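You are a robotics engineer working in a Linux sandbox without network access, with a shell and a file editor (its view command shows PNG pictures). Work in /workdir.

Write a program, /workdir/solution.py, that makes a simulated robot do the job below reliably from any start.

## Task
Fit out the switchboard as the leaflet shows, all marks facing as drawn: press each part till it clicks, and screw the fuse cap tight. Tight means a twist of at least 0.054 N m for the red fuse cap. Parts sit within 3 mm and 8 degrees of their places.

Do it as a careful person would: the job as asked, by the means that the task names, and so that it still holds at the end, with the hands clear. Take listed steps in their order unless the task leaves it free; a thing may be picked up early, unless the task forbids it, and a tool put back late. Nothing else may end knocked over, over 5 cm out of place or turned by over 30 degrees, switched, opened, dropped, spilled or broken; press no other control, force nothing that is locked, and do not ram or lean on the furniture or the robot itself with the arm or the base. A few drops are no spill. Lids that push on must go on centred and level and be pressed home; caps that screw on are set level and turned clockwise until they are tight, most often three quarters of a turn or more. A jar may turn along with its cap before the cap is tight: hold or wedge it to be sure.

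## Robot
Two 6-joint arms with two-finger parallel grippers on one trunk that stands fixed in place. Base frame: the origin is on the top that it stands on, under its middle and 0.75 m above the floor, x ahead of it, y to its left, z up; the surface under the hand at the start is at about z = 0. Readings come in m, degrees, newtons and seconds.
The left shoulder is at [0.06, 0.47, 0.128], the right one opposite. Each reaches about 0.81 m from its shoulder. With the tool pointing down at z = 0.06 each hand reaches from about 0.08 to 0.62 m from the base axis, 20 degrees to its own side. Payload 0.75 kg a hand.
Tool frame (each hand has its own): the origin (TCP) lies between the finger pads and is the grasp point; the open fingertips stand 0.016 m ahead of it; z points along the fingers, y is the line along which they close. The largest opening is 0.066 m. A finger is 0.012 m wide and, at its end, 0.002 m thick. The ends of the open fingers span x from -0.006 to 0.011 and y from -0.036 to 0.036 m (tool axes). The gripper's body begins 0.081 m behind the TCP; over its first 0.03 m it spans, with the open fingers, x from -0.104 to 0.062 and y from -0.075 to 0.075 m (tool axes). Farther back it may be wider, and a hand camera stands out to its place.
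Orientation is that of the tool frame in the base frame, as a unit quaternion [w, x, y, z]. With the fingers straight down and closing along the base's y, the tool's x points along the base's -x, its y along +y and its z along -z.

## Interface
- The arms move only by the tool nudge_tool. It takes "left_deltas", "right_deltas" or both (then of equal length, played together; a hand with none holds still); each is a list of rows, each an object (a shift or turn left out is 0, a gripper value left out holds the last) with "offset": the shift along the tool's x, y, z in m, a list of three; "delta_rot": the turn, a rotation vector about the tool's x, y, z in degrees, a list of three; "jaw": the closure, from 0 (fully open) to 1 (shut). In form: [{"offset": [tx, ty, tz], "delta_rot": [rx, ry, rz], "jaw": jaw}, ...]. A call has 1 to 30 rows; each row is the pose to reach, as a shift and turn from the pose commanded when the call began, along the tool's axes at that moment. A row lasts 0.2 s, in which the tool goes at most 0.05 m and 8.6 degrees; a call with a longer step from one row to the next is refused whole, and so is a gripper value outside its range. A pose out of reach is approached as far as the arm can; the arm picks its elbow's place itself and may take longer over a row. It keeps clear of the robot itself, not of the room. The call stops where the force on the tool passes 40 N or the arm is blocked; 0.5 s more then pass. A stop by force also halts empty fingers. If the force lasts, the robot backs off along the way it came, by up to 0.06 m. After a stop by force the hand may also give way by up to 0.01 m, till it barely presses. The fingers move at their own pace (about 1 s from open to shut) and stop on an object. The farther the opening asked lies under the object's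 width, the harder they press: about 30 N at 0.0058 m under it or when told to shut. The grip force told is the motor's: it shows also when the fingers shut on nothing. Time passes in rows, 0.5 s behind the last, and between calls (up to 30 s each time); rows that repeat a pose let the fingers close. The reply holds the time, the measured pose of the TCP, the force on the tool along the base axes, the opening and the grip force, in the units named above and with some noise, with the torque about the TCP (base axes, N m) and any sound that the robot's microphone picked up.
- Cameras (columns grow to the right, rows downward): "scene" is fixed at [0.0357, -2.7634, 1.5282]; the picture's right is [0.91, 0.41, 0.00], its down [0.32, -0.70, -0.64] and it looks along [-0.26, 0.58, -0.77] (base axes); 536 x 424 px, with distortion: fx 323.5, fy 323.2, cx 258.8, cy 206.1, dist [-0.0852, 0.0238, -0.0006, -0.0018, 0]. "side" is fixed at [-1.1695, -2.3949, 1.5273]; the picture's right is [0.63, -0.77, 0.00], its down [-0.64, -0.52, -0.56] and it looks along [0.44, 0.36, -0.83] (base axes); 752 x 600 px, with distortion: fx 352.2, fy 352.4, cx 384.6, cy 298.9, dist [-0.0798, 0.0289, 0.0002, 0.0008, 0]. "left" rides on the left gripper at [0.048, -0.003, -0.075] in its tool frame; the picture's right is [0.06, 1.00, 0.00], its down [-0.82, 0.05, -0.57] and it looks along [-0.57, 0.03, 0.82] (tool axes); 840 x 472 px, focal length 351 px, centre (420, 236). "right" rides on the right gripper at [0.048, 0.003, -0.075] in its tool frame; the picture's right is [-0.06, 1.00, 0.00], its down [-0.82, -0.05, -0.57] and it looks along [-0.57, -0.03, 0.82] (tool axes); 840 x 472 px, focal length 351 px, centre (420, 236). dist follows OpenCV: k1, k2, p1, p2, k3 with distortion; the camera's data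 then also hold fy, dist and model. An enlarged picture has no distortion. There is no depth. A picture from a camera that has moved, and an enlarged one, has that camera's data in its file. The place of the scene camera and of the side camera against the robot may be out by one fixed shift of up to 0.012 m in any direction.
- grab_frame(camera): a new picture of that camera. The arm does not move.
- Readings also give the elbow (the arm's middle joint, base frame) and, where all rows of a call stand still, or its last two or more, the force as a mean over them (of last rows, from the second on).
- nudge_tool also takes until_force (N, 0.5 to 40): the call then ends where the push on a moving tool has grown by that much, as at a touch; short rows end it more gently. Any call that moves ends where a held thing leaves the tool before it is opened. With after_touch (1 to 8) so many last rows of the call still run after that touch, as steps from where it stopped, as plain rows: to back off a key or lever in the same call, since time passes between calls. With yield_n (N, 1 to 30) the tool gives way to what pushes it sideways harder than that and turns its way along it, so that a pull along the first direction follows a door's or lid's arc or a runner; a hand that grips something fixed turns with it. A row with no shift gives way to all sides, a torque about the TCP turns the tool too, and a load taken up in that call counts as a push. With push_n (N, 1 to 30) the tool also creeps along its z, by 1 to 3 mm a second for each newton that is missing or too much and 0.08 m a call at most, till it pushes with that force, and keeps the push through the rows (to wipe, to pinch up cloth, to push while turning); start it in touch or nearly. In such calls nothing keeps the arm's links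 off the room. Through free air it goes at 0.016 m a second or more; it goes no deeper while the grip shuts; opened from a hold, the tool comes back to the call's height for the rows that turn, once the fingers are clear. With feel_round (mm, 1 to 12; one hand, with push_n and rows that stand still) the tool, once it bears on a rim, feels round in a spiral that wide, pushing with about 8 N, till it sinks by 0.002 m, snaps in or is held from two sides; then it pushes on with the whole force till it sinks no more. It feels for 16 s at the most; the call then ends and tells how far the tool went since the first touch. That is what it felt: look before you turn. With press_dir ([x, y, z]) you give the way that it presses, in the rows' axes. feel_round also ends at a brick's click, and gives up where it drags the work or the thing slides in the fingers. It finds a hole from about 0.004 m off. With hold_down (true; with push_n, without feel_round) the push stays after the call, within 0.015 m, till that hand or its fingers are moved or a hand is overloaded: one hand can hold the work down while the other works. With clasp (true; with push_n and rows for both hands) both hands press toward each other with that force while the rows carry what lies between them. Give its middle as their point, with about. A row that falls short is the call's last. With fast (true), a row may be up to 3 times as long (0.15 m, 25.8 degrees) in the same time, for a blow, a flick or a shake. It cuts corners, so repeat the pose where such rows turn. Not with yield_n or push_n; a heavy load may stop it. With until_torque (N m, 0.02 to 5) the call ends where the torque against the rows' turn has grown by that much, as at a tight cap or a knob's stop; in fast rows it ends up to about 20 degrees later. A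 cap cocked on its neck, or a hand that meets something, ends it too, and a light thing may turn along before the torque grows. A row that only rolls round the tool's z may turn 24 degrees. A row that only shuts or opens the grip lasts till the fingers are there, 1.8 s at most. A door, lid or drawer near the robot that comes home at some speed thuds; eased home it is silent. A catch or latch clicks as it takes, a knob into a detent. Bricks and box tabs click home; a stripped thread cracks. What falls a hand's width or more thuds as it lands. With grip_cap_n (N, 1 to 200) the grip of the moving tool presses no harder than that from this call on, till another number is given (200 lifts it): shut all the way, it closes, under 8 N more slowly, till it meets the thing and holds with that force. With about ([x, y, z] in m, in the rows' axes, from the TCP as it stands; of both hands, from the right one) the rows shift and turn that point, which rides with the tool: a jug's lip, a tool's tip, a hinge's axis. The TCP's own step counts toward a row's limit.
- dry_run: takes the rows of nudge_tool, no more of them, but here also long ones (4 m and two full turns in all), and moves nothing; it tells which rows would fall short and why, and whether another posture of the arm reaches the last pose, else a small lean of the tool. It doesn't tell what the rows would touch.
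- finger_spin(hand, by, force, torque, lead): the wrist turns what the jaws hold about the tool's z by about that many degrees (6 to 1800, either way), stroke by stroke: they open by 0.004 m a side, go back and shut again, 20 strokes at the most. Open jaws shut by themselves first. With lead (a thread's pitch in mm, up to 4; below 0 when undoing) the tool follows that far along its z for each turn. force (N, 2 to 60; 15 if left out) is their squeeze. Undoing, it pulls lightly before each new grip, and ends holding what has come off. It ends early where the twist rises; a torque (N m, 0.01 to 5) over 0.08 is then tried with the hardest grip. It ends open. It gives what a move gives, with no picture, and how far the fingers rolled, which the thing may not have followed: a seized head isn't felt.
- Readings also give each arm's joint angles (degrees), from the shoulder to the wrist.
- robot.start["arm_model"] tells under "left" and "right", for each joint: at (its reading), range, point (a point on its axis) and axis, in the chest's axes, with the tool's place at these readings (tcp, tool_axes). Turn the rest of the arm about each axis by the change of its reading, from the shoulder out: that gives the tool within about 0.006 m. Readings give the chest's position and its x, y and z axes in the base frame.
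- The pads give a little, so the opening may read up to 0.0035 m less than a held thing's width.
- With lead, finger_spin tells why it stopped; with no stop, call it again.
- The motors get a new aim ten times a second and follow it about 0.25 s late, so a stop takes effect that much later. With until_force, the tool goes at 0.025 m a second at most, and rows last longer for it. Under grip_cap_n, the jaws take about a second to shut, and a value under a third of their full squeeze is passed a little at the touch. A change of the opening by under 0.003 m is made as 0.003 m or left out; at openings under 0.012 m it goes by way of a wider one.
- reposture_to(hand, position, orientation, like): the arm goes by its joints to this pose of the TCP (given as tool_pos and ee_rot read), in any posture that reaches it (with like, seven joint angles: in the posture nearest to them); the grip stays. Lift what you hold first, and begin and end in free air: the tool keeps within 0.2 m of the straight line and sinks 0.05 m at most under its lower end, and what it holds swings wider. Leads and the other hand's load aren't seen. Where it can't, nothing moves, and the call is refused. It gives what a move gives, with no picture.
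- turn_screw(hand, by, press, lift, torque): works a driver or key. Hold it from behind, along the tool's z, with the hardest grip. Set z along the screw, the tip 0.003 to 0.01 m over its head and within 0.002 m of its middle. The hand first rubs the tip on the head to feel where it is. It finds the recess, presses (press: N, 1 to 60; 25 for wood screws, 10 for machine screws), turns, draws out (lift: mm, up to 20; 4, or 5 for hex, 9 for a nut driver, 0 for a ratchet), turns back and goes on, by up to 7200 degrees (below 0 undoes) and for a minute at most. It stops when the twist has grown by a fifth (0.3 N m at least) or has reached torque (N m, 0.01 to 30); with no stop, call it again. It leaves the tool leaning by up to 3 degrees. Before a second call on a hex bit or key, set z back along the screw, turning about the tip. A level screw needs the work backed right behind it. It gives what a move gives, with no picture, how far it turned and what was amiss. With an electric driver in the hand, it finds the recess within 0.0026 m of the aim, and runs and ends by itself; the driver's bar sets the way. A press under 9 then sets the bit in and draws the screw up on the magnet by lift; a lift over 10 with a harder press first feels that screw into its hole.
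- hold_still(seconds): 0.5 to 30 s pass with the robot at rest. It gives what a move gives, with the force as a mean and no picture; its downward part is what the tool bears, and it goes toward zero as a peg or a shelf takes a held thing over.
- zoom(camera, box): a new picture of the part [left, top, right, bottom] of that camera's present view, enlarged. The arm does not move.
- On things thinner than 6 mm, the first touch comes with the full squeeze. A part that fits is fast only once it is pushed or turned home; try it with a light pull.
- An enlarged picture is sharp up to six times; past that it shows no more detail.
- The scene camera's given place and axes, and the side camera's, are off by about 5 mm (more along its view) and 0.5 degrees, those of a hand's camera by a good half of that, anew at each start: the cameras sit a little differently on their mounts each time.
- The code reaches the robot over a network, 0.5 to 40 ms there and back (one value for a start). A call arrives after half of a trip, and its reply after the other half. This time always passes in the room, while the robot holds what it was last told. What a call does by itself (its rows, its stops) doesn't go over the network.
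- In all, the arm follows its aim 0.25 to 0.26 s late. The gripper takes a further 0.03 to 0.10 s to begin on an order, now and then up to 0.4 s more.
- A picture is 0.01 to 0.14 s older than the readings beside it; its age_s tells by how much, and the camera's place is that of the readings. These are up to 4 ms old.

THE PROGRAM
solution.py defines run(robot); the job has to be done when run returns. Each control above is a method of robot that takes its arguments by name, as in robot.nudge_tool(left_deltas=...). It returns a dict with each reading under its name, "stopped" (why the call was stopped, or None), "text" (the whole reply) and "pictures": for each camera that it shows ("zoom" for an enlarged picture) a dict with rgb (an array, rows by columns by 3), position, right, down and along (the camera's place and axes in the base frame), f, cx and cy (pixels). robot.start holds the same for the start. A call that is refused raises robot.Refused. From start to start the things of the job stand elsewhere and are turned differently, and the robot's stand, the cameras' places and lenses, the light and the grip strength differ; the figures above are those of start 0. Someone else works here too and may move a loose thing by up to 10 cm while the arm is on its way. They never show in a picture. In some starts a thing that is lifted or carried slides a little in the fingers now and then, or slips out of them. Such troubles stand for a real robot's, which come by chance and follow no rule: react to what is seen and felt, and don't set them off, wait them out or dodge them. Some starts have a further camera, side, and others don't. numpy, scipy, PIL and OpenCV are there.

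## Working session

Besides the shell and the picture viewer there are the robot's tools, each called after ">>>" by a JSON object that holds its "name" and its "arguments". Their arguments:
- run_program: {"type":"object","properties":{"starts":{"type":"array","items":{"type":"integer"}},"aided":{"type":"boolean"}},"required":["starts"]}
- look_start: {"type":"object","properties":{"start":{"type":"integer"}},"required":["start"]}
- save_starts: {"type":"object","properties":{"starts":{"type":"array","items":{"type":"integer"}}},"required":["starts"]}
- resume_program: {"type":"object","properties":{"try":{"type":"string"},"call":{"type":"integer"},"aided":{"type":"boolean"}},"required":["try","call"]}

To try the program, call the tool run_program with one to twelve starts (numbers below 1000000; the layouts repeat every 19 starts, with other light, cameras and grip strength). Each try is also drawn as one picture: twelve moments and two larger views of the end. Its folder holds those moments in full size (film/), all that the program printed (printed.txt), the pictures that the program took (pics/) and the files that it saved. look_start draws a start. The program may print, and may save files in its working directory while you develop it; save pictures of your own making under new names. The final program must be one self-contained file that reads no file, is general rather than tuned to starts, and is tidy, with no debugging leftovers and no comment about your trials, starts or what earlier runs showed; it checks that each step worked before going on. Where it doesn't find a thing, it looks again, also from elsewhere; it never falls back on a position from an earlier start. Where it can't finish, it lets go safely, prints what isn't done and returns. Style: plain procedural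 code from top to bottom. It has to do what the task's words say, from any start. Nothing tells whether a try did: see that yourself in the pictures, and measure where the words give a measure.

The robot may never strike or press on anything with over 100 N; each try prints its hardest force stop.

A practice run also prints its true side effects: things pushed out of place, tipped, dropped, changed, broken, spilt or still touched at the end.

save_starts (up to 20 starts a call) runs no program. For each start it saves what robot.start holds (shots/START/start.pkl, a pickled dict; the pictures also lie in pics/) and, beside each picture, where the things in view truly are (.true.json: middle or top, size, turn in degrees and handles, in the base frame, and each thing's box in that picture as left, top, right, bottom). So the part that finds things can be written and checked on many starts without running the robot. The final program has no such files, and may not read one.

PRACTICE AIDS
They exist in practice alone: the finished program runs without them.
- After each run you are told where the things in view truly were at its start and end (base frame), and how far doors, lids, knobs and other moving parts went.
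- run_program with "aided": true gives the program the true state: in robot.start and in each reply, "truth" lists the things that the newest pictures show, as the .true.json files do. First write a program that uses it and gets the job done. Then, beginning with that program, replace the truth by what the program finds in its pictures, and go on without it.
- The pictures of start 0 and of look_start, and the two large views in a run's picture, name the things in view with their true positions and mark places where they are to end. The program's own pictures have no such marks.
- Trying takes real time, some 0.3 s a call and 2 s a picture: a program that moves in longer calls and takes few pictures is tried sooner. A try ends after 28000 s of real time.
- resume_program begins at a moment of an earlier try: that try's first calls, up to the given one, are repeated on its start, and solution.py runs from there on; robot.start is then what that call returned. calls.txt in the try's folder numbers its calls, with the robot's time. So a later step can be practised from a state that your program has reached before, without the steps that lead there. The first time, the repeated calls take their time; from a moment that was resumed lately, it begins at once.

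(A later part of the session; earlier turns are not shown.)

```bash
cd /workdir && cat src/8*
```

```text
# ---------------------------------------------------------------- taking and setting down

def gap_to(arm, T):
    return difference(tool_pose(arm), T)[:3]


def review(part, view, slack):
    """Measures a loose part anew. Tells how far its outline lies from where it was thought to, or None."""
    seen = view and (locate_cover([view], part) if part.name == "cover" else recognise(view, middle_of(part), 12, part))
    note_seen("review", middle_of(part), view, seen)
    if not convincing(seen, slack + 0.05):
        return None
    steps = difference(seen.pose @ GRIPS[family_of(part)].turns, part.pose)
    vars(part).update(vars(seen))
    return length(steps * [1, 1, 1, 0.4, 0.4, 0.4]).min()


def approach(part, goal, slack):
    """Brings a hand before a part and makes sure that it still lies there. Gives the move, or None.

    From there the camera may see the part too flat or half hidden; then it is measured from above."""
    distance, span = (260, None) if part.name == "cover" else (160, 90)
    trusted = False
    for look in range(6):
        move = plan_move(part, goal)
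        note("plan", part.name, *([move.arm.name, move.width, move.opening, move.final] if move else ["NONE"]))
        if not move:
            job.failures.append(shift(*middle_of(part)))
            return None
        if not travel(move.arm, joints_for(move.arm, part.pose @ move.grasp @ shift(z=-STANDOFF)), OPEN):
            job.failures.append(part.pose @ move.grasp)
            return None
        if trusted:
            return move
        change = review(part, photograph(move.arm, middle_of(part), span), slack)
        if change is not None and length(difference(part.pose, move.origin)) < 3:
            return move
        if change is None and review(part, look_at(middle_of(part), distance, span), slack) is None:
            break
        trusted = change is None or change < 3 + look or look == 4
    search_near(part, slack)
    return None


def pick_up(part, move, slack):
    """Grips a part and lifts it. Where the fingers meet something or miss it, looks over the spot anew."""
    arm, T = move.arm, part.pose @ move.grasp
    move_straight(arm, T @ shift(z=-25), width=move.opening)
    move_straight(arm, T, 50)
    settle(arm, T, 1.0)
    note("at grasp", gap_to(arm, T), arm.force)
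    if length(gap_to(arm, T)) < 4:
        set_jaws(arm, 0)
        note("gripped", arm.width, job.last[arm.name + "_finger_force"])
    if not -4.5 < arm.width - move.width < 3:
        note("   !! grasp failed")
        job.failures.append(T)
        set_jaws(arm, move.opening)
        move_straight(arm, T @ shift(z=-STANDOFF))
        search_near(part, slack)
        return False
    job.supports, part.in_stand = job.supports + support_of(part), False
    arm.held, arm.grip, arm.in_hand = part, arm.width, inverse(tool_pose(arm)) @ part.pose
    arm.in_hand[1, 3] = inverse(move.grasp)[1, 3]
    move_straight(arm, shift(z=STANDOFF) @ tool_pose(arm))
    return True


def fit_held(arm, views):
    """The likeliest seat of the held part in the fingers, how far that is from the last one, and the edges found."""
    shape = KINDS[arm.held.name].shape
    scale = scale_at(views[0], GRIP_POINT[:3, 3])
    reaches = (12, 6, 3) if arm.held.name == "cover" else [r * scale for r in (2, 1, 0.5, 0.3)]
    slips = [(x, 0, 0) for x in (-6, -3, 0, 3, 6)] + [(0, z, 0) for z in (-4, -2, 2, 4, 6, 9)] \
        + [(0, 0, turn) for turn in (-30, -20, -10, 10, 20, 30)]
    fits = []
    for x, z, turn in slips:
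        guess = GRIP_POINT @ shift(x, 0, z) @ rot(Y, turn) @ inverse(GRIP_POINT) @ arm.in_hand
        T = fit(views, shape, guess, reaches, (4, 1.5, 0.3, 2, 10, 3))[0]
        evidence, share = np.mean([edge_evidence(view, shape, T) for view in views], 0)
        slip = abs(difference(T @ inverse(arm.in_hand) @ GRIP_POINT, GRIP_POINT)) @ [1.2, 1.2, 0.5, 0.3, 0.2, 0.3]
        fits.append((evidence - slip, T, slip, share))
    return max(fits, key=lambda f: f[0])[1:]


def measure_held(arm):
    """Fits the part in the fingers; if it seems to have slid, also before another background. Tells if it was found."""
    views, shape = [], KINDS[arm.held.name].shape
    for look in range(2):
        if look:
            move_straight(arm, shift(z=8) @ tool_pose(arm) @ shift(y=14))
        middle = apply(tool_pose(arm) @ arm.in_hand, shape.middle[None])[0]
        views.append(photograph(arm, middle, None if arm.held.name == "cover" else 75))
        views[-1].pose = arm.mount
        T, slip, share = fit_held(arm, views)
        note("in hand", difference(T, arm.in_hand), share, slip, view=views[-1], shape=shape, T=T)
        if share > 0.45 and slip < 3:
            break
    if share > 0.35:
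        arm.in_hand = T
    return share > 0.35


def workable(arm, T):
    return np.isfinite(working_cost(arm, T[None], round(arm.width), obstacles(), [4])[0][0])


def let_go(arm, opening):
    T = tool_pose(arm)
    arm.held.pose, arm.held = T @ arm.in_hand, None
    set_jaws(arm, opening)
    move_straight(arm, T @ shift(z=-STANDOFF))


def set_down(move, place):
    """Lays the held part down at a pose, or as near to it as the part's seat in the fingers allows."""
    arm, part = move.arm, move.arm.held
    there = travel(arm, joints_for(arm, shift(z=30) @ place @ move.grasp))
    if not holds(arm):
        return
    measure_held(arm)
    T = place @ inverse(arm.in_hand)
    if not there or not workable(arm, T):
        corners = apply(tool_pose(arm) @ arm.in_hand, KINDS[part.name].shape.corners)
        T = shift(z=-distance_to(obstacles(), corners, far=150.0)) @ tool_pose(arm)
    move_straight(arm, T, 50)
    settle(arm, T, 1.2)
    note("set down", gap_to(arm, T), arm.force, arm.width)
    if holds(arm):
        let_go(arm, move.width + PLAY)


def look_for_dropped(arm, slack):
    """Where a part has slipped out of the fingers, looks for it under the hand."""
    part = arm.held
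    if part:
        note("   !! dropped", part.name, tool_pose(arm)[:3, 3])
        arm.held, part.pose = None, tool_pose(arm) @ arm.in_hand
        move_straight(arm, shift(z=30) @ tool_pose(arm))
        if part.name != "cover":
            search_near(part, slack)


# ---------------------------------------------------------------- fitting parts

def locate_case(arm):
    """Follows the case, which has some play between its cleats."""
    view = photograph(arm)
    v, u, _ = render(view, KINDS[arm.held.name].shape, tool_pose(arm) @ arm.in_hand)
    view.free[v, u] = 0
    view.free = cv2.erode(view.free, np.ones((7, 7)))
    T, share, _ = max((fit([view], job.built, job.case, reaches, (3, 3, 0.3, 0.1, 0.1, 1))
                       for reaches in ((6, 3, 2), (24, 12, 6, 3, 2))), key=lambda f: f[1])
    note("case", difference(T, CASE), share, view=view, shape=job.built, T=T)
    if share > 0.3:
        job.case = shift(*T[:2, 3], CASE_TOP) @ rot(Z, difference(T, CASE)[5])
        for part in job.parts:
            if part.seat is not None:
                part.pose = job.case @ part.seat


def press(arm, force, seconds, **options):
    """Pushes straight down. A firm push is aimed the way the soft joints give, so that it doesn't drift sideways."""
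    T, way = tool_pose(arm), -UP
    if force > 10:
        rates = tool_pose(arm, arm.q + np.eye(6) / 10)[:, :3, 3] - T[:3, 3]
        way = unit(rates.T @ (GIVE * (rates @ way)))
        way = unit(np.r_[way[:2] * min(1, 0.4 / length(way[:2])), -0.92])
    stay(arm, round(5 * seconds), push_n=force, press_dir=(way @ T[:3, :3]).tolist(), **options)


def lower_in(move, high, low, aim, blocked):
    """Lines the held part up over its seat and lowers it, feeling for the way where it lands on a rim.

    The numbers are heights over the seat: to measure at, to line up at, to aim at, and that of the rim.
    Gives the pose of the tool with the part seated, or None."""
    arm, clicks = move.arm, job.clicks
    for attempt in range(4):
        if not travel(arm, joints_for(arm, shift(z=high) @ job.case @ move.seat @ inverse(arm.in_hand))) \
                or not measure_held(arm):
            return None
        locate_case(arm)
        T = job.case @ move.seat @ inverse(arm.in_hand)
        if not workable(arm, shift(z=low) @ T):
            return None
        move_straight(arm, shift(z=low) @ T, 45)
        settle(arm, shift(z=low) @ T, 0.6)
        note("hover", gap_to(arm, shift(z=low) @ T), arm.force, arm.q)
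        if holds(arm) and length(gap_to(arm, shift(z=low) @ T)) < 3:
            move_straight(arm, shift(z=aim) @ T, 25)
            note("down", gap_to(arm, T), arm.force)
            if holds(arm) and gap_to(arm, T)[2] > blocked:
                press(arm, 8, 1, feel_round=3)
                note("   !! felt", gap_to(arm, T), arm.force)
        if not holds(arm):
            return None
        if gap_to(arm, T)[2] < blocked or job.clicks > clicks:
            return T
        move_straight(arm, shift(z=high) @ T)
    return None


def mark_fitted(part, seat):
    part.seat, part.pose = seat, job.case @ seat
    job.built = make_shape(job.built.solids + [prism(s.outline, s.z0, s.z1, s.paint, seat @ s.pose, s.fillet, s.smooth)
                                               for s in KINDS[part.name].shape.solids if s.level > 0], 4)
    return True


def press_with_tips(move, part, top, spread):
    """Presses a part that was let go home with the ends of the fingers. Tells whether it sits."""
    arm, clicks, height = move.arm, job.clicks, np.inf
    tips = move.grasp.copy()
    tips[:3, 3] = top * UP
    T = job.case @ move.seat @ tips @ shift(-3, 0, -16.5)
    for attempt in range(3):
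        if not travel(arm, joints_for(arm, shift(z=22) @ T), spread):
            break
        settle(arm, shift(z=22) @ T, 1.0)
        move_straight(arm, shift(z=3) @ T, 25)
        note("tips", gap_to(arm, T), arm.force)
        if gap_to(arm, T)[2] > 7.5:
            press(arm, 6, 1, feel_round=2)
        if gap_to(arm, T)[2] < 7.5:
            press(arm, 28, 3)
        height = gap_to(arm, T)[2]
        note("pressed", gap_to(arm, T), arm.force, job.clicks - clicks)
        move_straight(arm, shift(z=35) @ T)
        if job.clicks > clicks:
            return mark_fitted(part, move.seat)
    return abs(height) < 2.5 and mark_fitted(part, move.seat)


def fit_module(move):
    """Sets a module in and presses it till it clicks: in the grip first, then with the ends of the fingers."""
    arm, part, clicks = move.arm, move.arm.held, job.clicks
    T = lower_in(move, 42, 21.5, 6, 14)
    if T is None:
        return False
    for force in (19, 27):
        if job.clicks <= clicks:
            press(arm, force, 2.4)
            note("pushed", force, gap_to(arm, T), arm.force, job.clicks - clicks)
    let_go(arm, move.width + 8)
    return mark_fitted(part, move.seat) if job.clicks > clicks else press_with_tips(move, part, 12, 39)


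def fit_knob(move):
    """A firm push would turn the knob in the grip: it is let go on its shaft, and pressed if it points right."""
    arm, part, clicks = move.arm, move.arm.held, job.clicks
    if lower_in(move, 32, 12, 0, 5) is None:
        return False
    let_go(arm, move.width + 8)
    if job.clicks > clicks:
        return mark_fitted(part, move.seat)
    seat = job.case @ move.seat
    view = photograph(arm, seat[:3, 3] + 10 * UP, 70)
    seen, share, _ = max((fit([view], KINDS["knob"].shape, seat @ shift(z=z) @ rot(Z, turn), (12, 6, 3),
                              (0.5, 0.5, 3, 3, 3, 10)) for z in (1, 5) for turn in (-10, 0, 10)), key=lambda f: f[1])
    note("knob set", difference(seen, seat), share, view=view, shape=KINDS["knob"].shape, T=seen)
    if share > 0.5 and abs(difference(seen, seat)[5]) > 4.5:
        part.pose = seen
        return False
    return press_with_tips(move, part, 16, 14)


def shove_cover(side):
    """Pushes one end of the cover up to the modules with the fingertips; if its other end rides on them, it drops."""
    arm = job.arms[side < 0]
    T = job.case @ shift(0, 115 * side, 2.5) @ rot(Z, 90 * side) @ DOWN @ shift(-9.3, 0, -16.5)
    if travel(arm, joints_for(arm, T @ shift(-28, 0, -35)), 10):
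        move_straight(arm, T @ shift(x=-28))
        settle(arm, T @ shift(x=-28), 1.0)
        move_straight(arm, T, 25)
        note("   !! shoved", side, gap_to(arm, T), arm.force)
        move_straight(arm, T @ shift(-12, 0, -40))


def fit_cover(move):
    """The fingers have no room down between the modules, so the cover drops its last bit."""
    part = move.arm.held
    if lower_in(move, 18, 6.5, -2, 0.5) is None:
        return False
    let_go(move.arm, move.width + 6)
    move.seat = shift(z=-COVER_DROP) @ move.seat
    if press_with_tips(move, part, 8, 8):
        return True
    shove_cover(-1)
    shove_cover(1)
    return press_with_tips(move, part, 8, 8)


def fit_link(move):
    """Only the bore lets the link sink to its full depth."""
    arm, part = move.arm, move.arm.held
    T = lower_in(move, 36, 19, 1, 5.5)
    if T is None:
        return False
    press(arm, 5, 2)
    note("pushed", gap_to(arm, T), arm.force)
    if not holds(arm) or gap_to(arm, T)[2] > 3:
        move_straight(arm, shift(z=36) @ T)
        return False
    let_go(arm, move.width + 8)
    return mark_fitted(part, move.seat)


def fit_cap(move):
    """Sets the cap on its neck and turns it, stroke by stroke, till it withstands a twist well over that asked."""
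    arm, part = move.arm, move.arm.held
    T = lower_in(move, 38, 23, -1, 2.5)
    if T is None:
        return False
    press(arm, 5, 1.6)
    note("pushed", gap_to(arm, T), arm.force)
    start, roll = tool_pose(arm), arm.q[5]
    axis = shift(*(start @ arm.in_hand)[:2, 3])

    def rolling(end):
        return joints_for(arm, axis @ rot(Z, roll - np.linspace(arm.q[5], end, 30)) @ inverse(axis) @ start)

    for stroke in range(8):
        if arm.q[5] > 120:
            path = rolling(-150)
            set_jaws(arm, 32)
            follow(arm, path)
            settle(arm, tool_pose(arm, path[-1]))
            set_jaws(arm, 0)
        follow(arm, rolling(145), until_torque=0.15)
        note("turned", arm.q[5], job.stop[:20], arm.moment * 100, arm.force, arm.width, tool_pose(arm)[2, 3])
        if "torque" in job.stop or arm.moment[2] > 0.15:
            follow(arm, rolling(arm.q[5] + 20))
            note("twist", arm.q[5], arm.moment * 100, arm.force, arm.width)
            if arm.moment[2] > 0.13 and holds(arm):
                let_go(arm, 32)
                return mark_fitted(part, shift(z=-2.5) @ move.seat)
        if not holds(arm):
            break
    move_straight(arm, shift(z=38) @ T)
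    return False


# ---------------------------------------------------------------- the job

COVER_DROP = 10.0
FITTINGS = {"narrow": fit_module, "wide": fit_module, "cover": fit_cover, "link": fit_link, "cap": fit_cap,
            "knob": fit_knob}
FAR_ROW = ["white switch"] * 6 + ["regulator"]
NEAR_ROW = ["lamp", "fuse holder", "blank", "bell push", "charging port", "red switch", "outlet"]
STEPS = [(name, shift(ROW_X, y)) for name, y in zip(FAR_ROW, SLOT_Y)] \
    + [(name, shift(-ROW_X, y)) for name, y in zip(NEAR_ROW, SLOT_Y)] \
    + [("cover", shift(z=COVER_DROP)), ("fuse link", shift(-ROW_X, SLOT_Y[1], 19)),
       ("fuse cap", shift(-ROW_X, SLOT_Y[1], 15)), ("knob", shift(ROW_X, SLOT_Y[6], 12))]


def take_stock():
    """Searches the bench, at least twice over, until there is a part for every step."""
    wanted = [KINDS[name].family for name, _ in STEPS]
    for sweep in range(4):
        search_bench(0.07 * sweep)
        found = [family_of(part) for part in job.parts]
        checkpoint("sweep %d: %d parts" % (sweep, len(found)))
        if sweep and all(found.count(family) >= wanted.count(family) for family in wanted):
            return


def candidates(name):
    """The loose parts that get a name when all are shared out among the steps that remain."""
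    names = [other for other, _ in job.steps if KINDS[other].family == KINDS[name].family]
    parts = [part for part in loose_parts() if name in part.doubts]
    doubts = np.reshape([part.doubts[other] for part in parts for other in names], (-1, len(names)))
    return [parts[i] for i, k in zip(*linear_sum_assignment(doubts)) if names[k] == name]


def choose(name):
    """The loose part that is likeliest to be the named one and easiest to take, or None."""
    def cost(part):
        failures = sum(length(T[:3, 3] - middle_of(part)) < 25 for T in job.failures)
        on_case = middle_of(part)[2] > CASE_TOP - 8
        return part.doubts[name] + 10 * failures - 100 * on_case \
            + 0.01 * angle_between(part.pose[:3, 2], UP) - 0.001 * part.pose[1, 3]

    return min(candidates(name), key=cost, default=None)


def could_be(part, name, slack):
    return part is not None and part.doubts[name] < 40 + 600 * slack


def find(name, slack):
    """Chooses a part, searching the bench anew while none looks like the named one."""
    for sweep in range(3):
        if could_be(choose(name), name, slack):
            break
        if sweep:
            forget(loose_parts())
        note("   !! searching bench for", name)
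        search_bench(slack + 0.07 * (sweep + 1))
        if not choose(name) and name != "cover":
            search_case(name, (job.case @ job.steps[0][1])[:3, 3], slack + 0.07 * sweep)
    return choose(name) if could_be(choose(name), name, slack + 0.1) else None


def make_room(part, slack):
    """Sets aside the nearest neighbour of a part that can't be reached."""
    for other in parts_near(middle_of(part), 80)[1:]:
        move = other.name not in ("cover", "fuse link") and approach(other, rest_poses(other)[0], slack)
        if move and pick_up(other, move, slack):
            set_down(move, move.target)
            look_for_dropped(move.arm, slack)
            return
    search_near(part, slack)


def install(name, seat):
    """Finds a part, turns it over as need be, and fits it. Tells whether it sits."""
    checkpoint("==== " + name)
    for attempt in range(20):
        slack = 0.01 * attempt
        part = find(name, slack)
        if not part:
            return False
        move = approach(part, job.case @ seat, slack)
        if not move:
            if choose(name) is part and not plan_move(part, job.case @ seat):
                make_room(part, slack)
            continue
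        if all(other is not part for other in candidates(name)) or not could_be(part, name, slack):
            continue
        if not pick_up(part, move, slack):
            continue
        move.seat = inverse(job.case) @ move.target
        if move.final and holds(move.arm) and FITTINGS[family_of(part)](move):
            return True
        if holds(move.arm):
            job.failures += [move.origin @ move.grasp] * bool(move.final)
            set_down(move, move.origin if move.final else move.target)
        look_for_dropped(move.arm, slack)
    return False


def run(robot):
    job.robot, job.steps, job.case, job.built = robot, list(STEPS), CASE, CASE_SHAPE
    job.parts, job.failures, job.clicks, job.searches = [], [], 0, 0
    job.arms = [make_arm("left", 1), make_arm("right", -1)]
    job.supports = [box((-230, 230), (-600, 420), (0, 36))]  # stands in for the parts until they are found
    if all(calibrate(arm) for arm in job.arms):
        job.supports = []
        take_stock()
        while job.steps and install(*job.steps[0]):
            del job.steps[0]
    for arm in job.arms:
        travel(arm, HOME, OPEN)
    left = ", ".join(name for name, _ in job.steps)
    print("Not done: " + left if left else "All parts are fitted and the fuse cap is tight.")
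```

```bash
cd /workdir && ls runs | tail -30 && cat dev/lab.py && cat dev/log.py && cat dev/show.py && tail -40 runs/024_start124/notes.txt
```

```text
022_start102
022_start103
022_start104
022_start105
022_start106
022_start107
022_start108
022_start109
022_start110
022_start111
023_start112
023_start113
023_start114
023_start115
023_start116
023_start117
023_start118
023_start119
024_start120
024_start121
024_start122
024_start123
024_start124
024_start125
024_start126
024_start127
024_start128
024_start129
024_start130
024_start131
import os, glob, pickle, time, sys
for f in sorted(glob.glob('/workdir/src/[1-8]*.py')): exec(compile(open(f).read(), f, 'exec'))
np.set_printoptions(precision=2, suppress=True, linewidth=200)
note = note_seen = checkpoint = log_reply = lambda *a, **k: None
job.failures, job.case, job.searches, job.built, job.steps = [], CASE, 0, CASE_SHAPE, list(STEPS)
BAL = {}
def fake_arm(s, cal=None):
    arm = Record(name=s['name'], side=1 if s['name'] == 'left' else -1, q=s['q'], width=s['width'], nominal_mount=s['nominal'], held=None, command=None, balance=BAL.get(s['name'], np.ones(3)), sights=[], focal=351.4, centre=np.array([419.5, 235.5]), size=np.array([840, 472]))
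    arm.shoulder = np.array([60, 470 * arm.side, 128.0]); set_calibration(arm, s['cal'] if cal is None else cal); return arm
def load(run):
    L = pickle.load(open(glob.glob(f'/workdir/runs/{run}/log.pkl')[0], 'rb'))
    cal = {e[1]['name']: e[1] for e in L if e[0] == 'view'}
    job.arms = [fake_arm(cal[n]) for n in ('left', 'right') if n in cal]; job.parts = []; job.supports = []
    BAL.clear(); bal = {}
    for a in job.arms:
        G = []
        for i in [i for i, e in enumerate(L[:120]) if e[0] == 'view' and e[1]['name'] == a.name][:9]:
            v = view_of(L, i, True); uv = pixels_of(v, apply(CASE, CASE_STRIP)); G += list(sample(v.image, uv)[is_free(v, uv)])
        g = CASE_GREY / np.median(G, 0); bal[a.name] = g / g.mean()
    if not os.environ.get('NOBAL'): BAL.update(bal)
    return L
def view_of(L, i, final=False):
    e = L[i]; p = dict(e[2]); p['rgb'] = cv2.imdecode(p['rgb'], 1)[:, :, ::-1].copy()
    arm = fake_arm(e[1], [a for a in job.arms if a.name == e[1]['name']][0].calibration if final else None)
    v = make_view(arm, p); v.rgb = p['rgb']; v.tag = e[3]; v.arm = arm; v.index = i; return v
def views(L, pick=lambda tag: True):
    return [view_of(L, i) for i, e in enumerate(L) if e[0] == 'view' and pick(e[3])]
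def bgr(v): return v.rgb[:, :, ::-1].copy()
def draw(v, shape, T, img=None, col=(0, 255, 0), r=12):
    img = bgr(v) if img is None else img
    for x, y in edge_pixels(v, shape, T)[1]:
        if abs(x) < 5000 and abs(y) < 5000: cv2.circle(img, (int(x * 16), int(y * 16)), r, col, -1, cv2.LINE_AA, 4)
    return img
def crop(v, img, point, span, size=256):
    u = pixels_of(v, point[None])[0]; d = apply(inverse(v.pose), point[None])[0, 2]; k = size / (span * v.focal / d)
    return cv2.warpAffine(img, np.array([[-k, 0, size / 2 + k * u[0]], [0, -k, size / 2 + k * u[1]]]), (size, size), flags=cv2.INTER_CUBIC)
def label(img, s):
    img = np.ascontiguousarray(img)
    for k, line in enumerate(str(s).split('\n')): cv2.putText(img, line, (3, 13 + 14 * k), 0, 0.45, (0, 0, 0), 3); cv2.putText(img, line, (3, 13 + 14 * k), 0, 0.45, (0, 255, 255), 1)
    return img
def mosaic(ims, cols, scale=1.0, out='/workdir/v/a.jpg'):
    ims = [cv2.resize(i, None, fx=scale, fy=scale, interpolation=cv2.INTER_AREA) for i in ims]
    while len(ims) % cols: ims.append(ims[0] * 0)
    cv2.imwrite(out, np.vstack([np.hstack(ims[i:i + cols]) for i in range(0, len(ims), cols)]), [1, 90])
def ortho(v, z, x=(-330, 300), y=(-650, 520), res=1.0):
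    gx, gy = np.meshgrid(np.arange(x[1], x[0], -res), np.arange(y[1], y[0], -res), indexing='ij')
    P = np.stack([gx, gy, gx * 0 + z], -1); uv = pixels_of(v, P)
    return sample(v.image, uv), is_free(v, uv), unit(v.pose[:3, 3] - P)[..., 2]
DATA = ['011_start%d' % s for s in (19, 22, 23, 27, 28, 29, 31, 32, 33, 35, 36)]
NAME={'white switch':'white switch','red switch':'red switch','orange pilot lamp':'lamp','green bell push':'bell push','grey blank':'blank','blue charging port':'charging port','black fuse holder':'fuse holder','three-pin outlet':'outlet','fan regulator':'regulator','blue regulator knob':'knob','red fuse cap':'fuse cap','ceramic fuse link':'fuse link','gold cover frame':'cover'}
def state_at(run, index, L):
    """restores the job's state from the last checkpoint before a picture"""
    n = sum(e[0] in ('act', 'view') for e in L[:index + 1])
    calls = sorted(int(f.split('_')[-1][:-4]) for f in glob.glob(f'/workdir/runs/{run}/state_*.pkl'))
    vars(job).update(pickle.load(open(f'/workdir/runs/{run}/state_{max(c for c in calls if c <= n)}.pkl', 'rb'))); job.built = CASE_SHAPE
    for p in job.parts:
        if p.seat is not None: mark_fitted(p, p.seat)


import pickle, time, re, traceback, resource
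np.set_printoptions(precision=1, suppress=True, linewidth=200)
LOG, NOTES = [], []
_make_view, _run = make_view, run
def snap(arm): return dict(name=arm.name, q=arm.q.copy(), width=arm.width, cal=arm.calibration.copy(), nominal=arm.nominal_mount)
def log_reply(control, kw, r):
    job.time = r['time_s']; job.last = r; job.calls = getattr(job, 'calls', 0) + 1
    LOG.append(('act', control, kw, {k: v for k, v in r.items() if k not in ('pictures', 'text')}))
    extra = [l for l in r['text'].split('\n') if not re.match(r'(left|right)[_ ]|time_s|chest|head pan|heard: snap$', l)]
    if r['stopped'] or extra: note('   !!', control, str(r['stopped'])[:110], str([l for l in extra if not l.startswith(('stop', 'the call'))])[:140])
def make_view(arm, picture):
    v = _make_view(arm, picture); v.index = len(LOG); job.calls = getattr(job, 'calls', 0) + 1
    LOG.append(('view', snap(arm), {k: (cv2.imencode('.jpg', x[:, :, ::-1], [1, 93])[1] if k == 'rgb' else x) for k, x in picture.items()}, getattr(job, 'tag', None), getattr(job, 'time', 0)))
    return v
def note(*words, view=None, shape=None, T=None):
    text = ' '.join('%.2f' % w if isinstance(w, float) else str(w) for w in words)
    NOTES.append('%d %.0f %s%s' % (getattr(job, 'calls', 0), getattr(job, 'time', 0), text, ' #%d' % view.index if view else ''))
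    if view: LOG.append(('drawn', view.index, text, edge_pixels(view, shape, T)[1] if shape else np.zeros((0, 2)), pixels_of(view, apply(T, shape.middle[None]))[0] if shape else None))
def note_seen(word, point, view, part):
    if not view: return note(word, 'no view', point)
    if not part: return note(word, 'nothing', point, view=view)
    note(word, part.name, middle_of(part), 't%.0f' % angle_between(part.pose[:3, 2], UP), 'd%.1f' % length((middle_of(part) - point)[:2]), part.share, 'e%.0f' % getattr(part, 'evidence', 0), sorted(round(d) for d in part.doubts.values())[1:2], view=view, shape=KINDS[part.name].shape, T=part.pose)
def save_log():
    pickle.dump(LOG, open('log.pkl', 'wb')); open('notes.txt', 'w').write('\n'.join(NOTES) + '\n')
def checkpoint(label=''):
    note('checkpoint', label, 'rss %d' % (resource.getrusage(0).ru_maxrss // 1024)); open('notes.txt', 'w').write('\n'.join(NOTES) + '\n')
    pickle.dump({k: v for k, v in vars(job).items() if k not in ('robot', 'last')}, open('state_%d.pkl' % job.calls, 'wb'))
def restore(robot, path):
    vars(job).update(pickle.load(open(path, 'rb'))); job.robot = robot; job.last = robot.start
def run(robot):
    try: _run(robot)
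    except Exception: note('   !! CRASH', traceback.format_exc()); raise
    finally: save_log()
def final_check():
    """dev only: pictures of the finished work"""
    built = [p for p in job.parts if p.seat is not None]
    job.supports = job.supports + [box((-80, 80), (-118, 118), (0, 100))]
    for y in (-60, 60):
        v = look_at(np.array([0, y, 70.0]), 190, 170)
        note("final", view=v)
    for arm in job.arms: travel(arm, HOME, OPEN)
def run(robot):
    try: _run(robot); final_check()
    except Exception: note('   !! CRASH', traceback.format_exc()); raise
    finally: save_log()
# usage: show.py run index... | show.py run pattern  -> v/a.jpg
import sys, pickle, glob, re, cv2, numpy as np
L = pickle.load(open(glob.glob(f'/workdir/runs/{sys.argv[1]}*/log.pkl')[0], 'rb'))
args = sys.argv[2:]; full = 'full' in args; args = [a for a in args if a != 'full']; raw = 'raw' in args; args = [a for a in args if a != 'raw']
D = {e[1]: e for e in L if e[0] == 'drawn'}
idx = [int(a) for a in args] if args[0].isdigit() else [i for i, e in D.items() if re.search(args[0], e[2])][int(args[1]) if len(args) > 1 else 0:][:int(args[2]) if len(args) > 2 else 24]
ims = []
for i in idx:
    im = cv2.imdecode(L[i][2]['rgb'], 1); e = D.get(i)
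    if e and not raw:
        for x, y in e[3]:
            if abs(x) < 5000 and abs(y) < 5000: cv2.circle(im, (int(x * 16), int(y * 16)), 16, (0, 255, 0), -1, cv2.LINE_AA, 4)
    h, w = im.shape[:2]
    if not full:
        c = int(np.clip(e[4][0] if e and e[4] is not None else w / 2, h / 2, w - h / 2)); im = im[:, c - h // 2:c - h // 2 + h]; s = 260 if len(idx) > 8 else 380; im = cv2.resize(im, (s, s), interpolation=cv2.INTER_AREA)
    else: im = cv2.resize(im, (630, 354) if len(idx) < 5 else (480, 270), interpolation=cv2.INTER_AREA)
    im = np.ascontiguousarray(im[::-1, ::-1])
    for col, t in (((0, 0, 0), 3), ((0, 255, 255), 1)): cv2.putText(im, f'{i} ' + (e[2][:34] if e else ''), (3, 13), 0, 0.42, col, t)
    ims.append(im)
cols = min(len(ims), (2 if len(idx) < 5 else 3) if full else (6 if len(idx) > 8 else 4))
while len(ims) % cols: ims.append(ims[0] * 0)
cv2.imwrite('/workdir/v/a.jpg', np.vstack([np.hstack(ims[i:i + cols]) for i in range(0, len(ims), cols)]), [1, 88])
937 1794 found fuse link [-69.7 174.9  28. ] t0 d5.1 0.53 e60 [] #1075
939 1799 found fuse cap [-145.7  158.5    9.4] t90 d11.5 0.53 e117 [] #1078
941 1804 clue nothing [ 60. 144.  20.] #1081
943 1808 clue nothing [126. 140.  20.] #1084
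945 1812 clue nothing [ 98. 154.  20.] #1087
947 1815 clue nothing [124.  96.  20.] #1090
949 1819 clue nothing [146. 114.  20.] #1093
951 1822 clue nothing [124.  48.  20.] #1096
953 1826 clue nothing [144.  72.  20.] #1099
955 1829 clue nothing [150. -24.  20.] #1102
958 1842 clue nothing [168. -44.  20.] #1106
960 1846 clue nothing [122.   4.  20.] #1109
962 1850 clue nothing [148.  18.  20.] #1112
964 1854 clue nothing [110. -28.  20.] #1115
968 1870 clue nothing [164. 182.  20.] #1120
968 1870    !! searching bench for cover
1005 1955 found knob [-84.4 257.1  20.3] t0 d1.0 0.56 e173 [] #1158
1007 1960 found fuse link [-69.2 174.9  28. ] t0 d3.3 0.57 e72 [] #1161
1009 1966 clue nothing [-60. 136.  20.] #1164
1011 1972 found fuse cap [-144.9  158.6    9.8] t90 d1.1 0.68 e113 [] #1167
1013 1980 clue nothing [ 74. 144.  20.] #1170
1015 1984 clue nothing [ 44. 140.  20.] #1173
1017 1988 found fuse link [131.5  59.3  14.9] t90 d20.7 0.41 e17 [] #1176
1019 1992 clue nothing [134. 106.  20.] #1179
1021 1997 clue nothing [114.  78.  20.] #1182
1023 2002 clue nothing [152.  76.  20.] #1185
1025 2006 clue nothing [146. 146.  20.] #1188
1027 2009 clue nothing [114. 142.  20.] #1191
1029 2012 clue nothing [ 94. 120.  20.] #1194
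1031 2016 clue nothing [168. 182.  20.] #1197
1033 2023 clue nothing [156. -26.  20.] #1200
1035 2027 clue nothing [180. -28.  20.] #1203
1037 2035 found fuse link [132.5  -9.3  14.9] t90 d15.9 0.43 e24 [] #1206
1039 2040 clue nothing [128.  24.  20.] #1209
1041 2044 clue nothing [152.  40.  20.] #1212
1043 2048 clue nothing [154.   4.  20.] #1215
1046 2061 clue nothing [104. -22.  20.] #1219
1048 2064 clue nothing [128. -42.  20.] #1222
1052 2077 final #1227
1055 2085 final #1231
```

```bash
cd /workdir && grep -n -A45 "==== cover" runs/024_start124/notes.txt | head -70; ls runs/024_start124 runs/024_start124/film | head -70; python3 dev/show.py 024_start124 1227 1231 full raw
```

```text
300:795 1501 checkpoint ==== cover rss 314
301-795 1501 plan cover left 32 46.00 True
302-797 1507 review cover [ 60.7 285.3  29.7] t0 d0.5 0.68 e0 [] #907
303-800 1512 at grasp [-0.2 -0.6  0.3] [-0.9  0.2 -0.9]
304-801 1514 gripped 30.70 33.40
305-803 1518    !! nudge_tool stopped in row 10 (left hand): the held thing left the tool; the commanded pose is now the measured one []
306-803 1518    !! dropped cover [ 17.   19.9 128.9]
307-805 1521 plan cover left 32 46.00 True
308-807 1523 review nothing [ 17.4  23.3 111.9] #918
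309-809 1527 review nothing [ 17.4  23.3 111.9] #921
310-809 1527 search near [ 17.4  23.3 111.9]
311-817 1540 clue nothing [130. -22.  20.] #930
312-819 1544 clue nothing [108. -40.  20.] #933
313-821 1549 clue nothing [156. -38.  20.] #936
314-823 1553 clue nothing [130.  32.  20.] #939
315-825 1558 clue nothing [140.   4.  20.] #942
316-827 1562 clue nothing [112.   4.  20.] #945
317-829 1566 clue nothing [130.  84.  20.] #948
318-831 1570 clue nothing [118.  58.  20.] #951
319-833 1574 clue nothing [146.  58.  20.] #954
320-835 1577 clue nothing [130. 126.  20.] #957
321-837 1580 clue nothing [150. 152.  20.] #960
322-839 1583 clue nothing [ 58. 144.  20.] #963
323-839 1583    !! searching bench for cover
324-875 1658 clue nothing [ 74. 148.  20.] #1000
325-877 1662 clue nothing [140. 132.  20.] #1003
326-879 1666 clue nothing [114. 150.  20.] #1006
327-881 1670 clue nothing [164. 200.  20.] #1009
328-883 1674 clue nothing [150.  60.  20.] #1012
329-885 1678 clue nothing [144.  94.  20.] #1015
330-887 1682 clue nothing [158.  22.  20.] #1018
331-890 1692 clue nothing [116.   8.  20.] #1022
332-892 1700 clue nothing [ 92. -14.  20.] #1025
333-894 1704 clue nothing [134. -20.  20.] #1028
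334-896 1708 clue nothing [116.  46.  20.] #1031
335-899 1721 clue nothing [114.  84.  20.] #1035
336-899 1721    !! searching bench for cover
337-935 1790 found knob [-84.3 257.3  20.1] t0 d2.7 0.61 e180 [] #1072
338-937 1794 found fuse link [-69.7 174.9  28. ] t0 d5.1 0.53 e60 [] #1075
339-939 1799 found fuse cap [-145.7  158.5    9.4] t90 d11.5 0.53 e117 [] #1078
340-941 1804 clue nothing [ 60. 144.  20.] #1081
341-943 1808 clue nothing [126. 140.  20.] #1084
342-945 1812 clue nothing [ 98. 154.  20.] #1087
343-947 1815 clue nothing [124.  96.  20.] #1090
344-949 1819 clue nothing [146. 114.  20.] #1093
345-951 1822 clue nothing [124.  48.  20.] #1096
runs/024_start124:
calls.txt
film
film.png
log.pkl
notes.txt
pics
printed.txt
solution.py
state_111.pkl
state_148.pkl
state_210.pkl
state_257.pkl
state_305.pkl
state_385.pkl
state_444.pkl
state_482.pkl
state_544.pkl
state_575.pkl
state_618.pkl
state_657.pkl
state_708.pkl
state_743.pkl
state_761.pkl
state_795.pkl

runs/024_start124/film:
00_0s.png
01_57s.png
02_112s.png
03_204s.png
04_332s.png
05_513s.png
06_717s.png
07_934s.png
08_1156s.png
09_1429s.png
10_1767s.png
11_2090s.png
```

View /workdir/v/a.jpg

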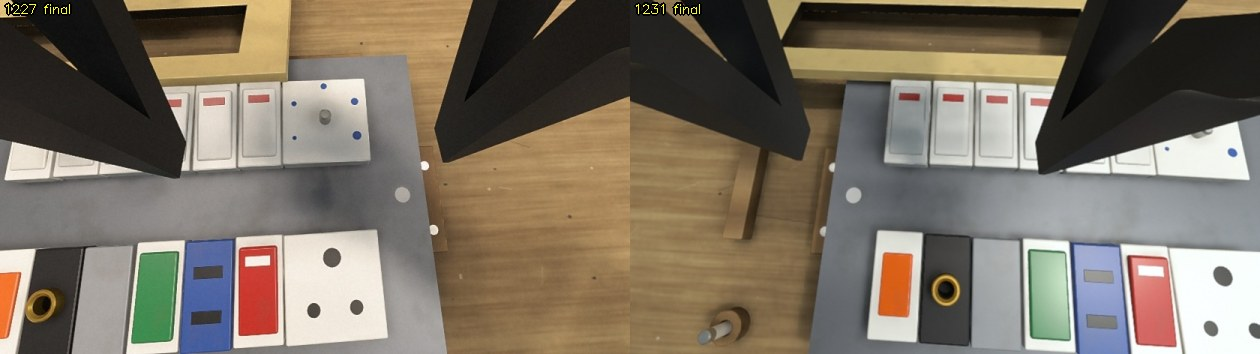

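```bash
cd /workdir && grep -H "dropped \|left the tool" runs/02[0-4]_start*/notes.txt | grep -v "sight dropped" | cut -c1-170; echo; cat dev/x9.py; echo; grep -h -A8 "==== cover" runs/02[234]_start*/notes.txt | grep "in hand" | cut -c1-100
```

```text
runs/021_start49/notes.txt:435 817    !! nudge_tool stopped in row 8 (left hand): the held thing left the tool; the commanded pose is now the measured one ['heard: thud']
runs/021_start49/notes.txt:435 817    !! dropped knob [-77.5  36.6 138.6]
runs/022_start103/notes.txt:161 328    !! nudge_tool stopped in row 7 (left hand): the held thing left the tool; the commanded pose is now the measured one []
runs/022_start103/notes.txt:161 328    !! dropped white switch [-177.1  167.1   62.4]
runs/023_start113/notes.txt:295 605    !! dropped white switch [ 39.1  13.8 115. ]
runs/023_start113/notes.txt:469 964    !! nudge_tool stopped in row 6 (left hand): the held thing left the tool; the commanded pose is now the measured one []
runs/023_start113/notes.txt:469 964    !! dropped regulator [-174.5  -53.8   79.9]
runs/023_start113/notes.txt:573 1167    !! dropped fuse holder [-39.4  51.7  97.5]
runs/023_start114/notes.txt:170 348    !! dropped white switch [38.6 75.  98.2]
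runs/023_start114/notes.txt:718 1308    !! dropped white switch [38.8 29.9 97.3]
runs/023_start115/notes.txt:374 758    !! dropped white switch [39.9 -6.5 90.6]
runs/023_start115/notes.txt:1175 2356    !! dropped regulator [ 39.1 -65.7 117.2]
runs/023_start116/notes.txt:341 724    !! dropped white switch [ 16.4   5.2 132.6]
runs/023_start116/notes.txt:434 920    !! dropped regulator [ 39.9 -66.5 117.1]
runs/023_start116/notes.txt:747 1514    !! dropped outlet [-39.8 -71.3  97.8]
runs/023_start116/notes.txt:881 1766    !! dropped fuse cap [-36.9  54.4 119.7]
runs/023_start117/notes.txt:1039 2268    !! dropped white switch [ 38.  -29.3 117.6]
runs/023_start117/notes.txt:1530 3418    !! dropped fuse holder [-47.5   8.3 131.7]
runs/023_start118/notes.txt:295 610    !! dropped white switch [ 18.8  49.2 133.7]
runs/023_start118/notes.txt:465 956    !! dropped white switch [ 37.9 -13.  113.5]
runs/023_start119/notes.txt:246 504    !! dropped white switch [ 40.3  28.4 115.5]
runs/024_start124/notes.txt:803 1518    !! nudge_tool stopped in row 10 (left hand): the held thing left the tool; the commanded pose is now the measured one []
runs/024_start124/notes.txt:803 1518    !! dropped cover [ 17.   19.9 128.9]
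runs/024_start129/notes.txt:388 755    !! nudge_tool stopped in row 7 (right hand): the held thing left the tool; the commanded pose is now the measured one []
runs/024_start129/notes.txt:388 755    !! dropped regulator [-184.5   37.3   78.2]



# stress test: drops parts over the case, misplaces the cover
_lower_in, _install = lower_in, install
def install(name, seat):
    if not hasattr(job, 'rng'):
        job.rng = np.random.default_rng(int(abs(job.robot.start['left_tool_pos'][0] * 1e4) + abs(job.robot.start['right_tool_pos'][1] * 1e5)))
        job.victims = set(job.rng.choice(14, 3, replace=False).tolist()) | {14, int(job.rng.integers(15, 18))}; job.step = -1
    job.step += 1; job.tripped = job.step not in job.victims
    done = _install(name, seat)
    if not done and job.step < 14 and not job.tripped is None: note('   !! GAVE UP', name)
    return done
def lower_in(move, high, low, aim, blocked):
    if job.tripped: return _lower_in(move, high, low, aim, blocked)
    job.tripped, arm, rng = True, move.arm, job.rng
    if arm.held.name == 'cover':
        seat, dy = move.seat, rng.choice([-1, 1]) * rng.uniform(2, 5)
        note('   !! INJECT cover offset', dy)
        move.seat = shift(y=dy) @ seat; T = _lower_in(move, high, low, aim, 3.0); move.seat = seat
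        return T
    mode = rng.choice(['high', 'low', 'way'])
    off = {'high': shift(*rng.normal(0, 1.5, 2), high), 'low': shift(*rng.normal(0, 0.7, 2), low + 1), 'way': shift(*rng.uniform(-45, 45, 2), high + 15) @ rot(Z, rng.uniform(-20, 20))}[mode]
    seat = job.case @ move.seat
    T = shift(*seat[:3, 3]) @ off @ shift(*-seat[:3, 3]) @ seat @ inverse(arm.in_hand)
    if not travel(arm, joints_for(arm, shift(z=20) @ T)): return _lower_in(move, high, low, aim, blocked)
    move_straight(arm, T)
    note('   !! INJECT drop', mode, arm.held.name, (tool_pose(arm) @ arm.in_hand)[:3, 3])
    set_jaws(arm, arm.width + 8); arm.grip = 200
    return None

722 1428 in hand [-1.6  0.1  0.1 -0.2  0.3  0. ] 0.55 2.27 #818
792 1547 in hand [-1.5  0.1  0.2 -0.2  0.2 -0. ] 0.55 2.08 #894
739 1425 in hand [-0.5  0.   0.2  0.   0.1  0.1] 0.53 0.81 #836
819 1763 in hand [-2.   0.  -0.  -0.   0.5  0.1] 0.56 2.70 #928
680 1373 in hand [-2.2 -0.1  0.  -0.3  0.6 -0.1] 0.50 3.08 #776
682 1375 in hand [-2.   0.1  0.   0.   0.5  0.1] 0.50 2.83 #779
734 1397 in hand [-1.4  0.1  0.  -0.1  0.3  0. ] 0.51 1.97 #826
721 1412 in hand [-1.4  0.2 -0.1  0.1  0.4  0.1] 0.54 2.11 #819
787 1583 in hand [-1.   0.   0.2 -0.2  0.1  0.1] 0.57 1.38 #893
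710 1384 in hand [-1.7  0.   0.1  0.   0.4  0.1] 0.56 2.30 #830
764 1453 in hand [-0.3  0.1  0.   0.1  0.1  0.3] 0.53 0.66 #877
803 1588 in hand [ 0.1 -0.4  0.  -0.2 -0.  -0.1] 0.57 0.71 #931
737 1375 in hand [-0.  -0.2  0.2  0.1  0.1 -0.1] 0.55 0.38 #850
734 1432 in hand [-1.8  0.  -0.   0.   0.4  0.2] 0.54 2.47 #847
729 1367 in hand [-0.7 -0.   0.  -0.3  0.4 -0.1] 0.47 1.23 #845
673 1321 in hand [-0.9 -0.1  0.1 -0.   0.3 -0. ] 0.55 1.39 #785
704 1352 in hand [-1.3 -0.2  0.2 -0.2  0.6 -0. ] 0.57 2.08 #815
771 1439 in hand [-2.3  0.1 -0.  -0.1  0.5  0. ] 0.53 3.16 #884
773 1441 in hand [-2.1  0.1 -0.  -0.   0.5 -0. ] 0.50 2.92 #887
948 1843 in hand [-1.7  0.3  0.  -0.   0.3  0. ] 0.53 2.55 #1114
775 1474 in hand [-0.2  0.2 -0.1 -0.1 -0.2  0.1] 0.57 0.61 #904
```

```bash
cd /workdir && cat dev/ed.py; cat dev/d1.py; cat dev/ins.py; cat dev/r15.sh; nproc; free -g
```

```text
import glob as _glob
def _find(a):
    hits = [(f, open(f).read()) for f in sorted(_glob.glob('/workdir/src/*.py')) if a in open(f).read()]
    assert len(hits) == 1 and hits[0][1].count(a) == 1, ([(f, s.count(a)) for f, s in hits], a)
    return hits[0]
def sub(*args):
    a, b = args[-2:]; f, s = _find(a); open(f, 'w').write(s.replace(a, b))
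def between(*args):
    a, b, new = args[-3:]; f, s = _find(a); i = s.index(a); j = s.index(b, i + 1) if b else len(s); open(f, 'w').write(s[:i] + new + s[j:])
exec(open('/workdir/dev/lab.py').read())
from multiprocessing import Pool
def one(s):
    run=f'023_start{s}'; L=load(run); D={e[1]:e for e in L if e[0]=='drawn'}
    lines=open(f'/workdir/runs/{run}/notes.txt').read().split('\n'); ims=[]; n=99; out=[]
    for l in lines:
        if 'INJECT drop' in l:
            name=' '.join(l.split('[')[0].split()[6:]); n=0; drop=np.array([float(x) for x in l.split('[')[1].split(']')[0].split()])
        if 'on case' in l and '#' in l and n<N:
            i=int(l.split('#')[1]); state_at(run,i,L); v=view_of(L,i)
            pts=np.transpose(grid(np.arange(-64.0, 65, 32), np.arange(-96.0, 97, 32), [CASE_TOP + 16]))
            pt=pts[length(pixels_of(v,pts)-np.array([420,236])).argmin()]; n+=1
            known=Record(name=name,pose=shift(*drop[:2],58),flat=False,rivals=[],doubts={n:100*(n!=name) for n in KINDS})
            t=time.time(); p=recognise(v,pt,18,known)
            txt=f'{s} {i} {name}\n'+(f'{p.name} z{p.pose[2,3]:.0f} t{angle_between(p.pose[:3,2],UP):.0f}\ns{p.share:.2f} e{p.evidence:.0f}' if p else 'None')+f' {time.time()-t:.0f}s'
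            ims.append(label(crop(v,draw(v,KINDS[p.name].shape,p.pose,r=20) if p else bgr(v),pt,105,190),txt))
    return ims
N=int(sys.argv[1])
with Pool(2) as P: mosaic(sum(P.map(one,range(113,120)),[]),8)
# usage: ins.py run  -> table of insertions
import re,sys,glob,numpy as np
np.set_printoptions(precision=1,suppress=True,linewidth=200)
rows={}
for f in sorted(glob.glob(f'/workdir/runs/{sys.argv[1]}*/notes.txt')):
    for l in open(f):
        v=[np.array(x.replace(',',' ').split(),float) for x in re.findall(r'\[([-\d. ,e]+)\]',l)] if re.search(' (hover|down|pushed|in hand) ',l) else None
        if '====' in l: name=l.split('==== ')[1].split(' rss')[0].strip();k=name if name in('cover','fuse link','fuse cap','knob') else 'module'
        elif ' hover ' in l: h=v;r=None
        elif ' down ' in l and 'set' not in l: r=[h[2][2],np.hypot(*h[0][:2]),h[0][2],np.hypot(*v[0][:2]),v[0][2],0];rows.setdefault(k,[]).append(r)
        elif re.search(r' pushed \d\d ',l) and l.strip()[-1]!='0': r[5]=int(l.split()[3])
print('elbow hover_xy hover_z down_xy down_z click')
for k,r in rows.items():
    r=np.array(r)
    if k=='module': print(k,len(r),'\n',np.percentile(r,[0,10,50,90,100],axis=0),dict(zip(*[x.tolist() for x in np.unique(r[:,5],return_counts=True)])))
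    else: print(k,*r)
export OMP_NUM_THREADS=1 OPENBLAS_NUM_THREADS=1; (python3 dev/t15.py $1 & python3 dev/t15.py $2; wait); python3 -c "
import cv2,numpy as np
cv2.imwrite('v/a.jpg',np.vstack([cv2.imread(f'v/b{i}.jpg') for i in ($1,$2)]))"
2
               total        used        free      shared  buff/cache   available
Mem:               3           0           3           0           0           3
Swap:              0           0           0
```

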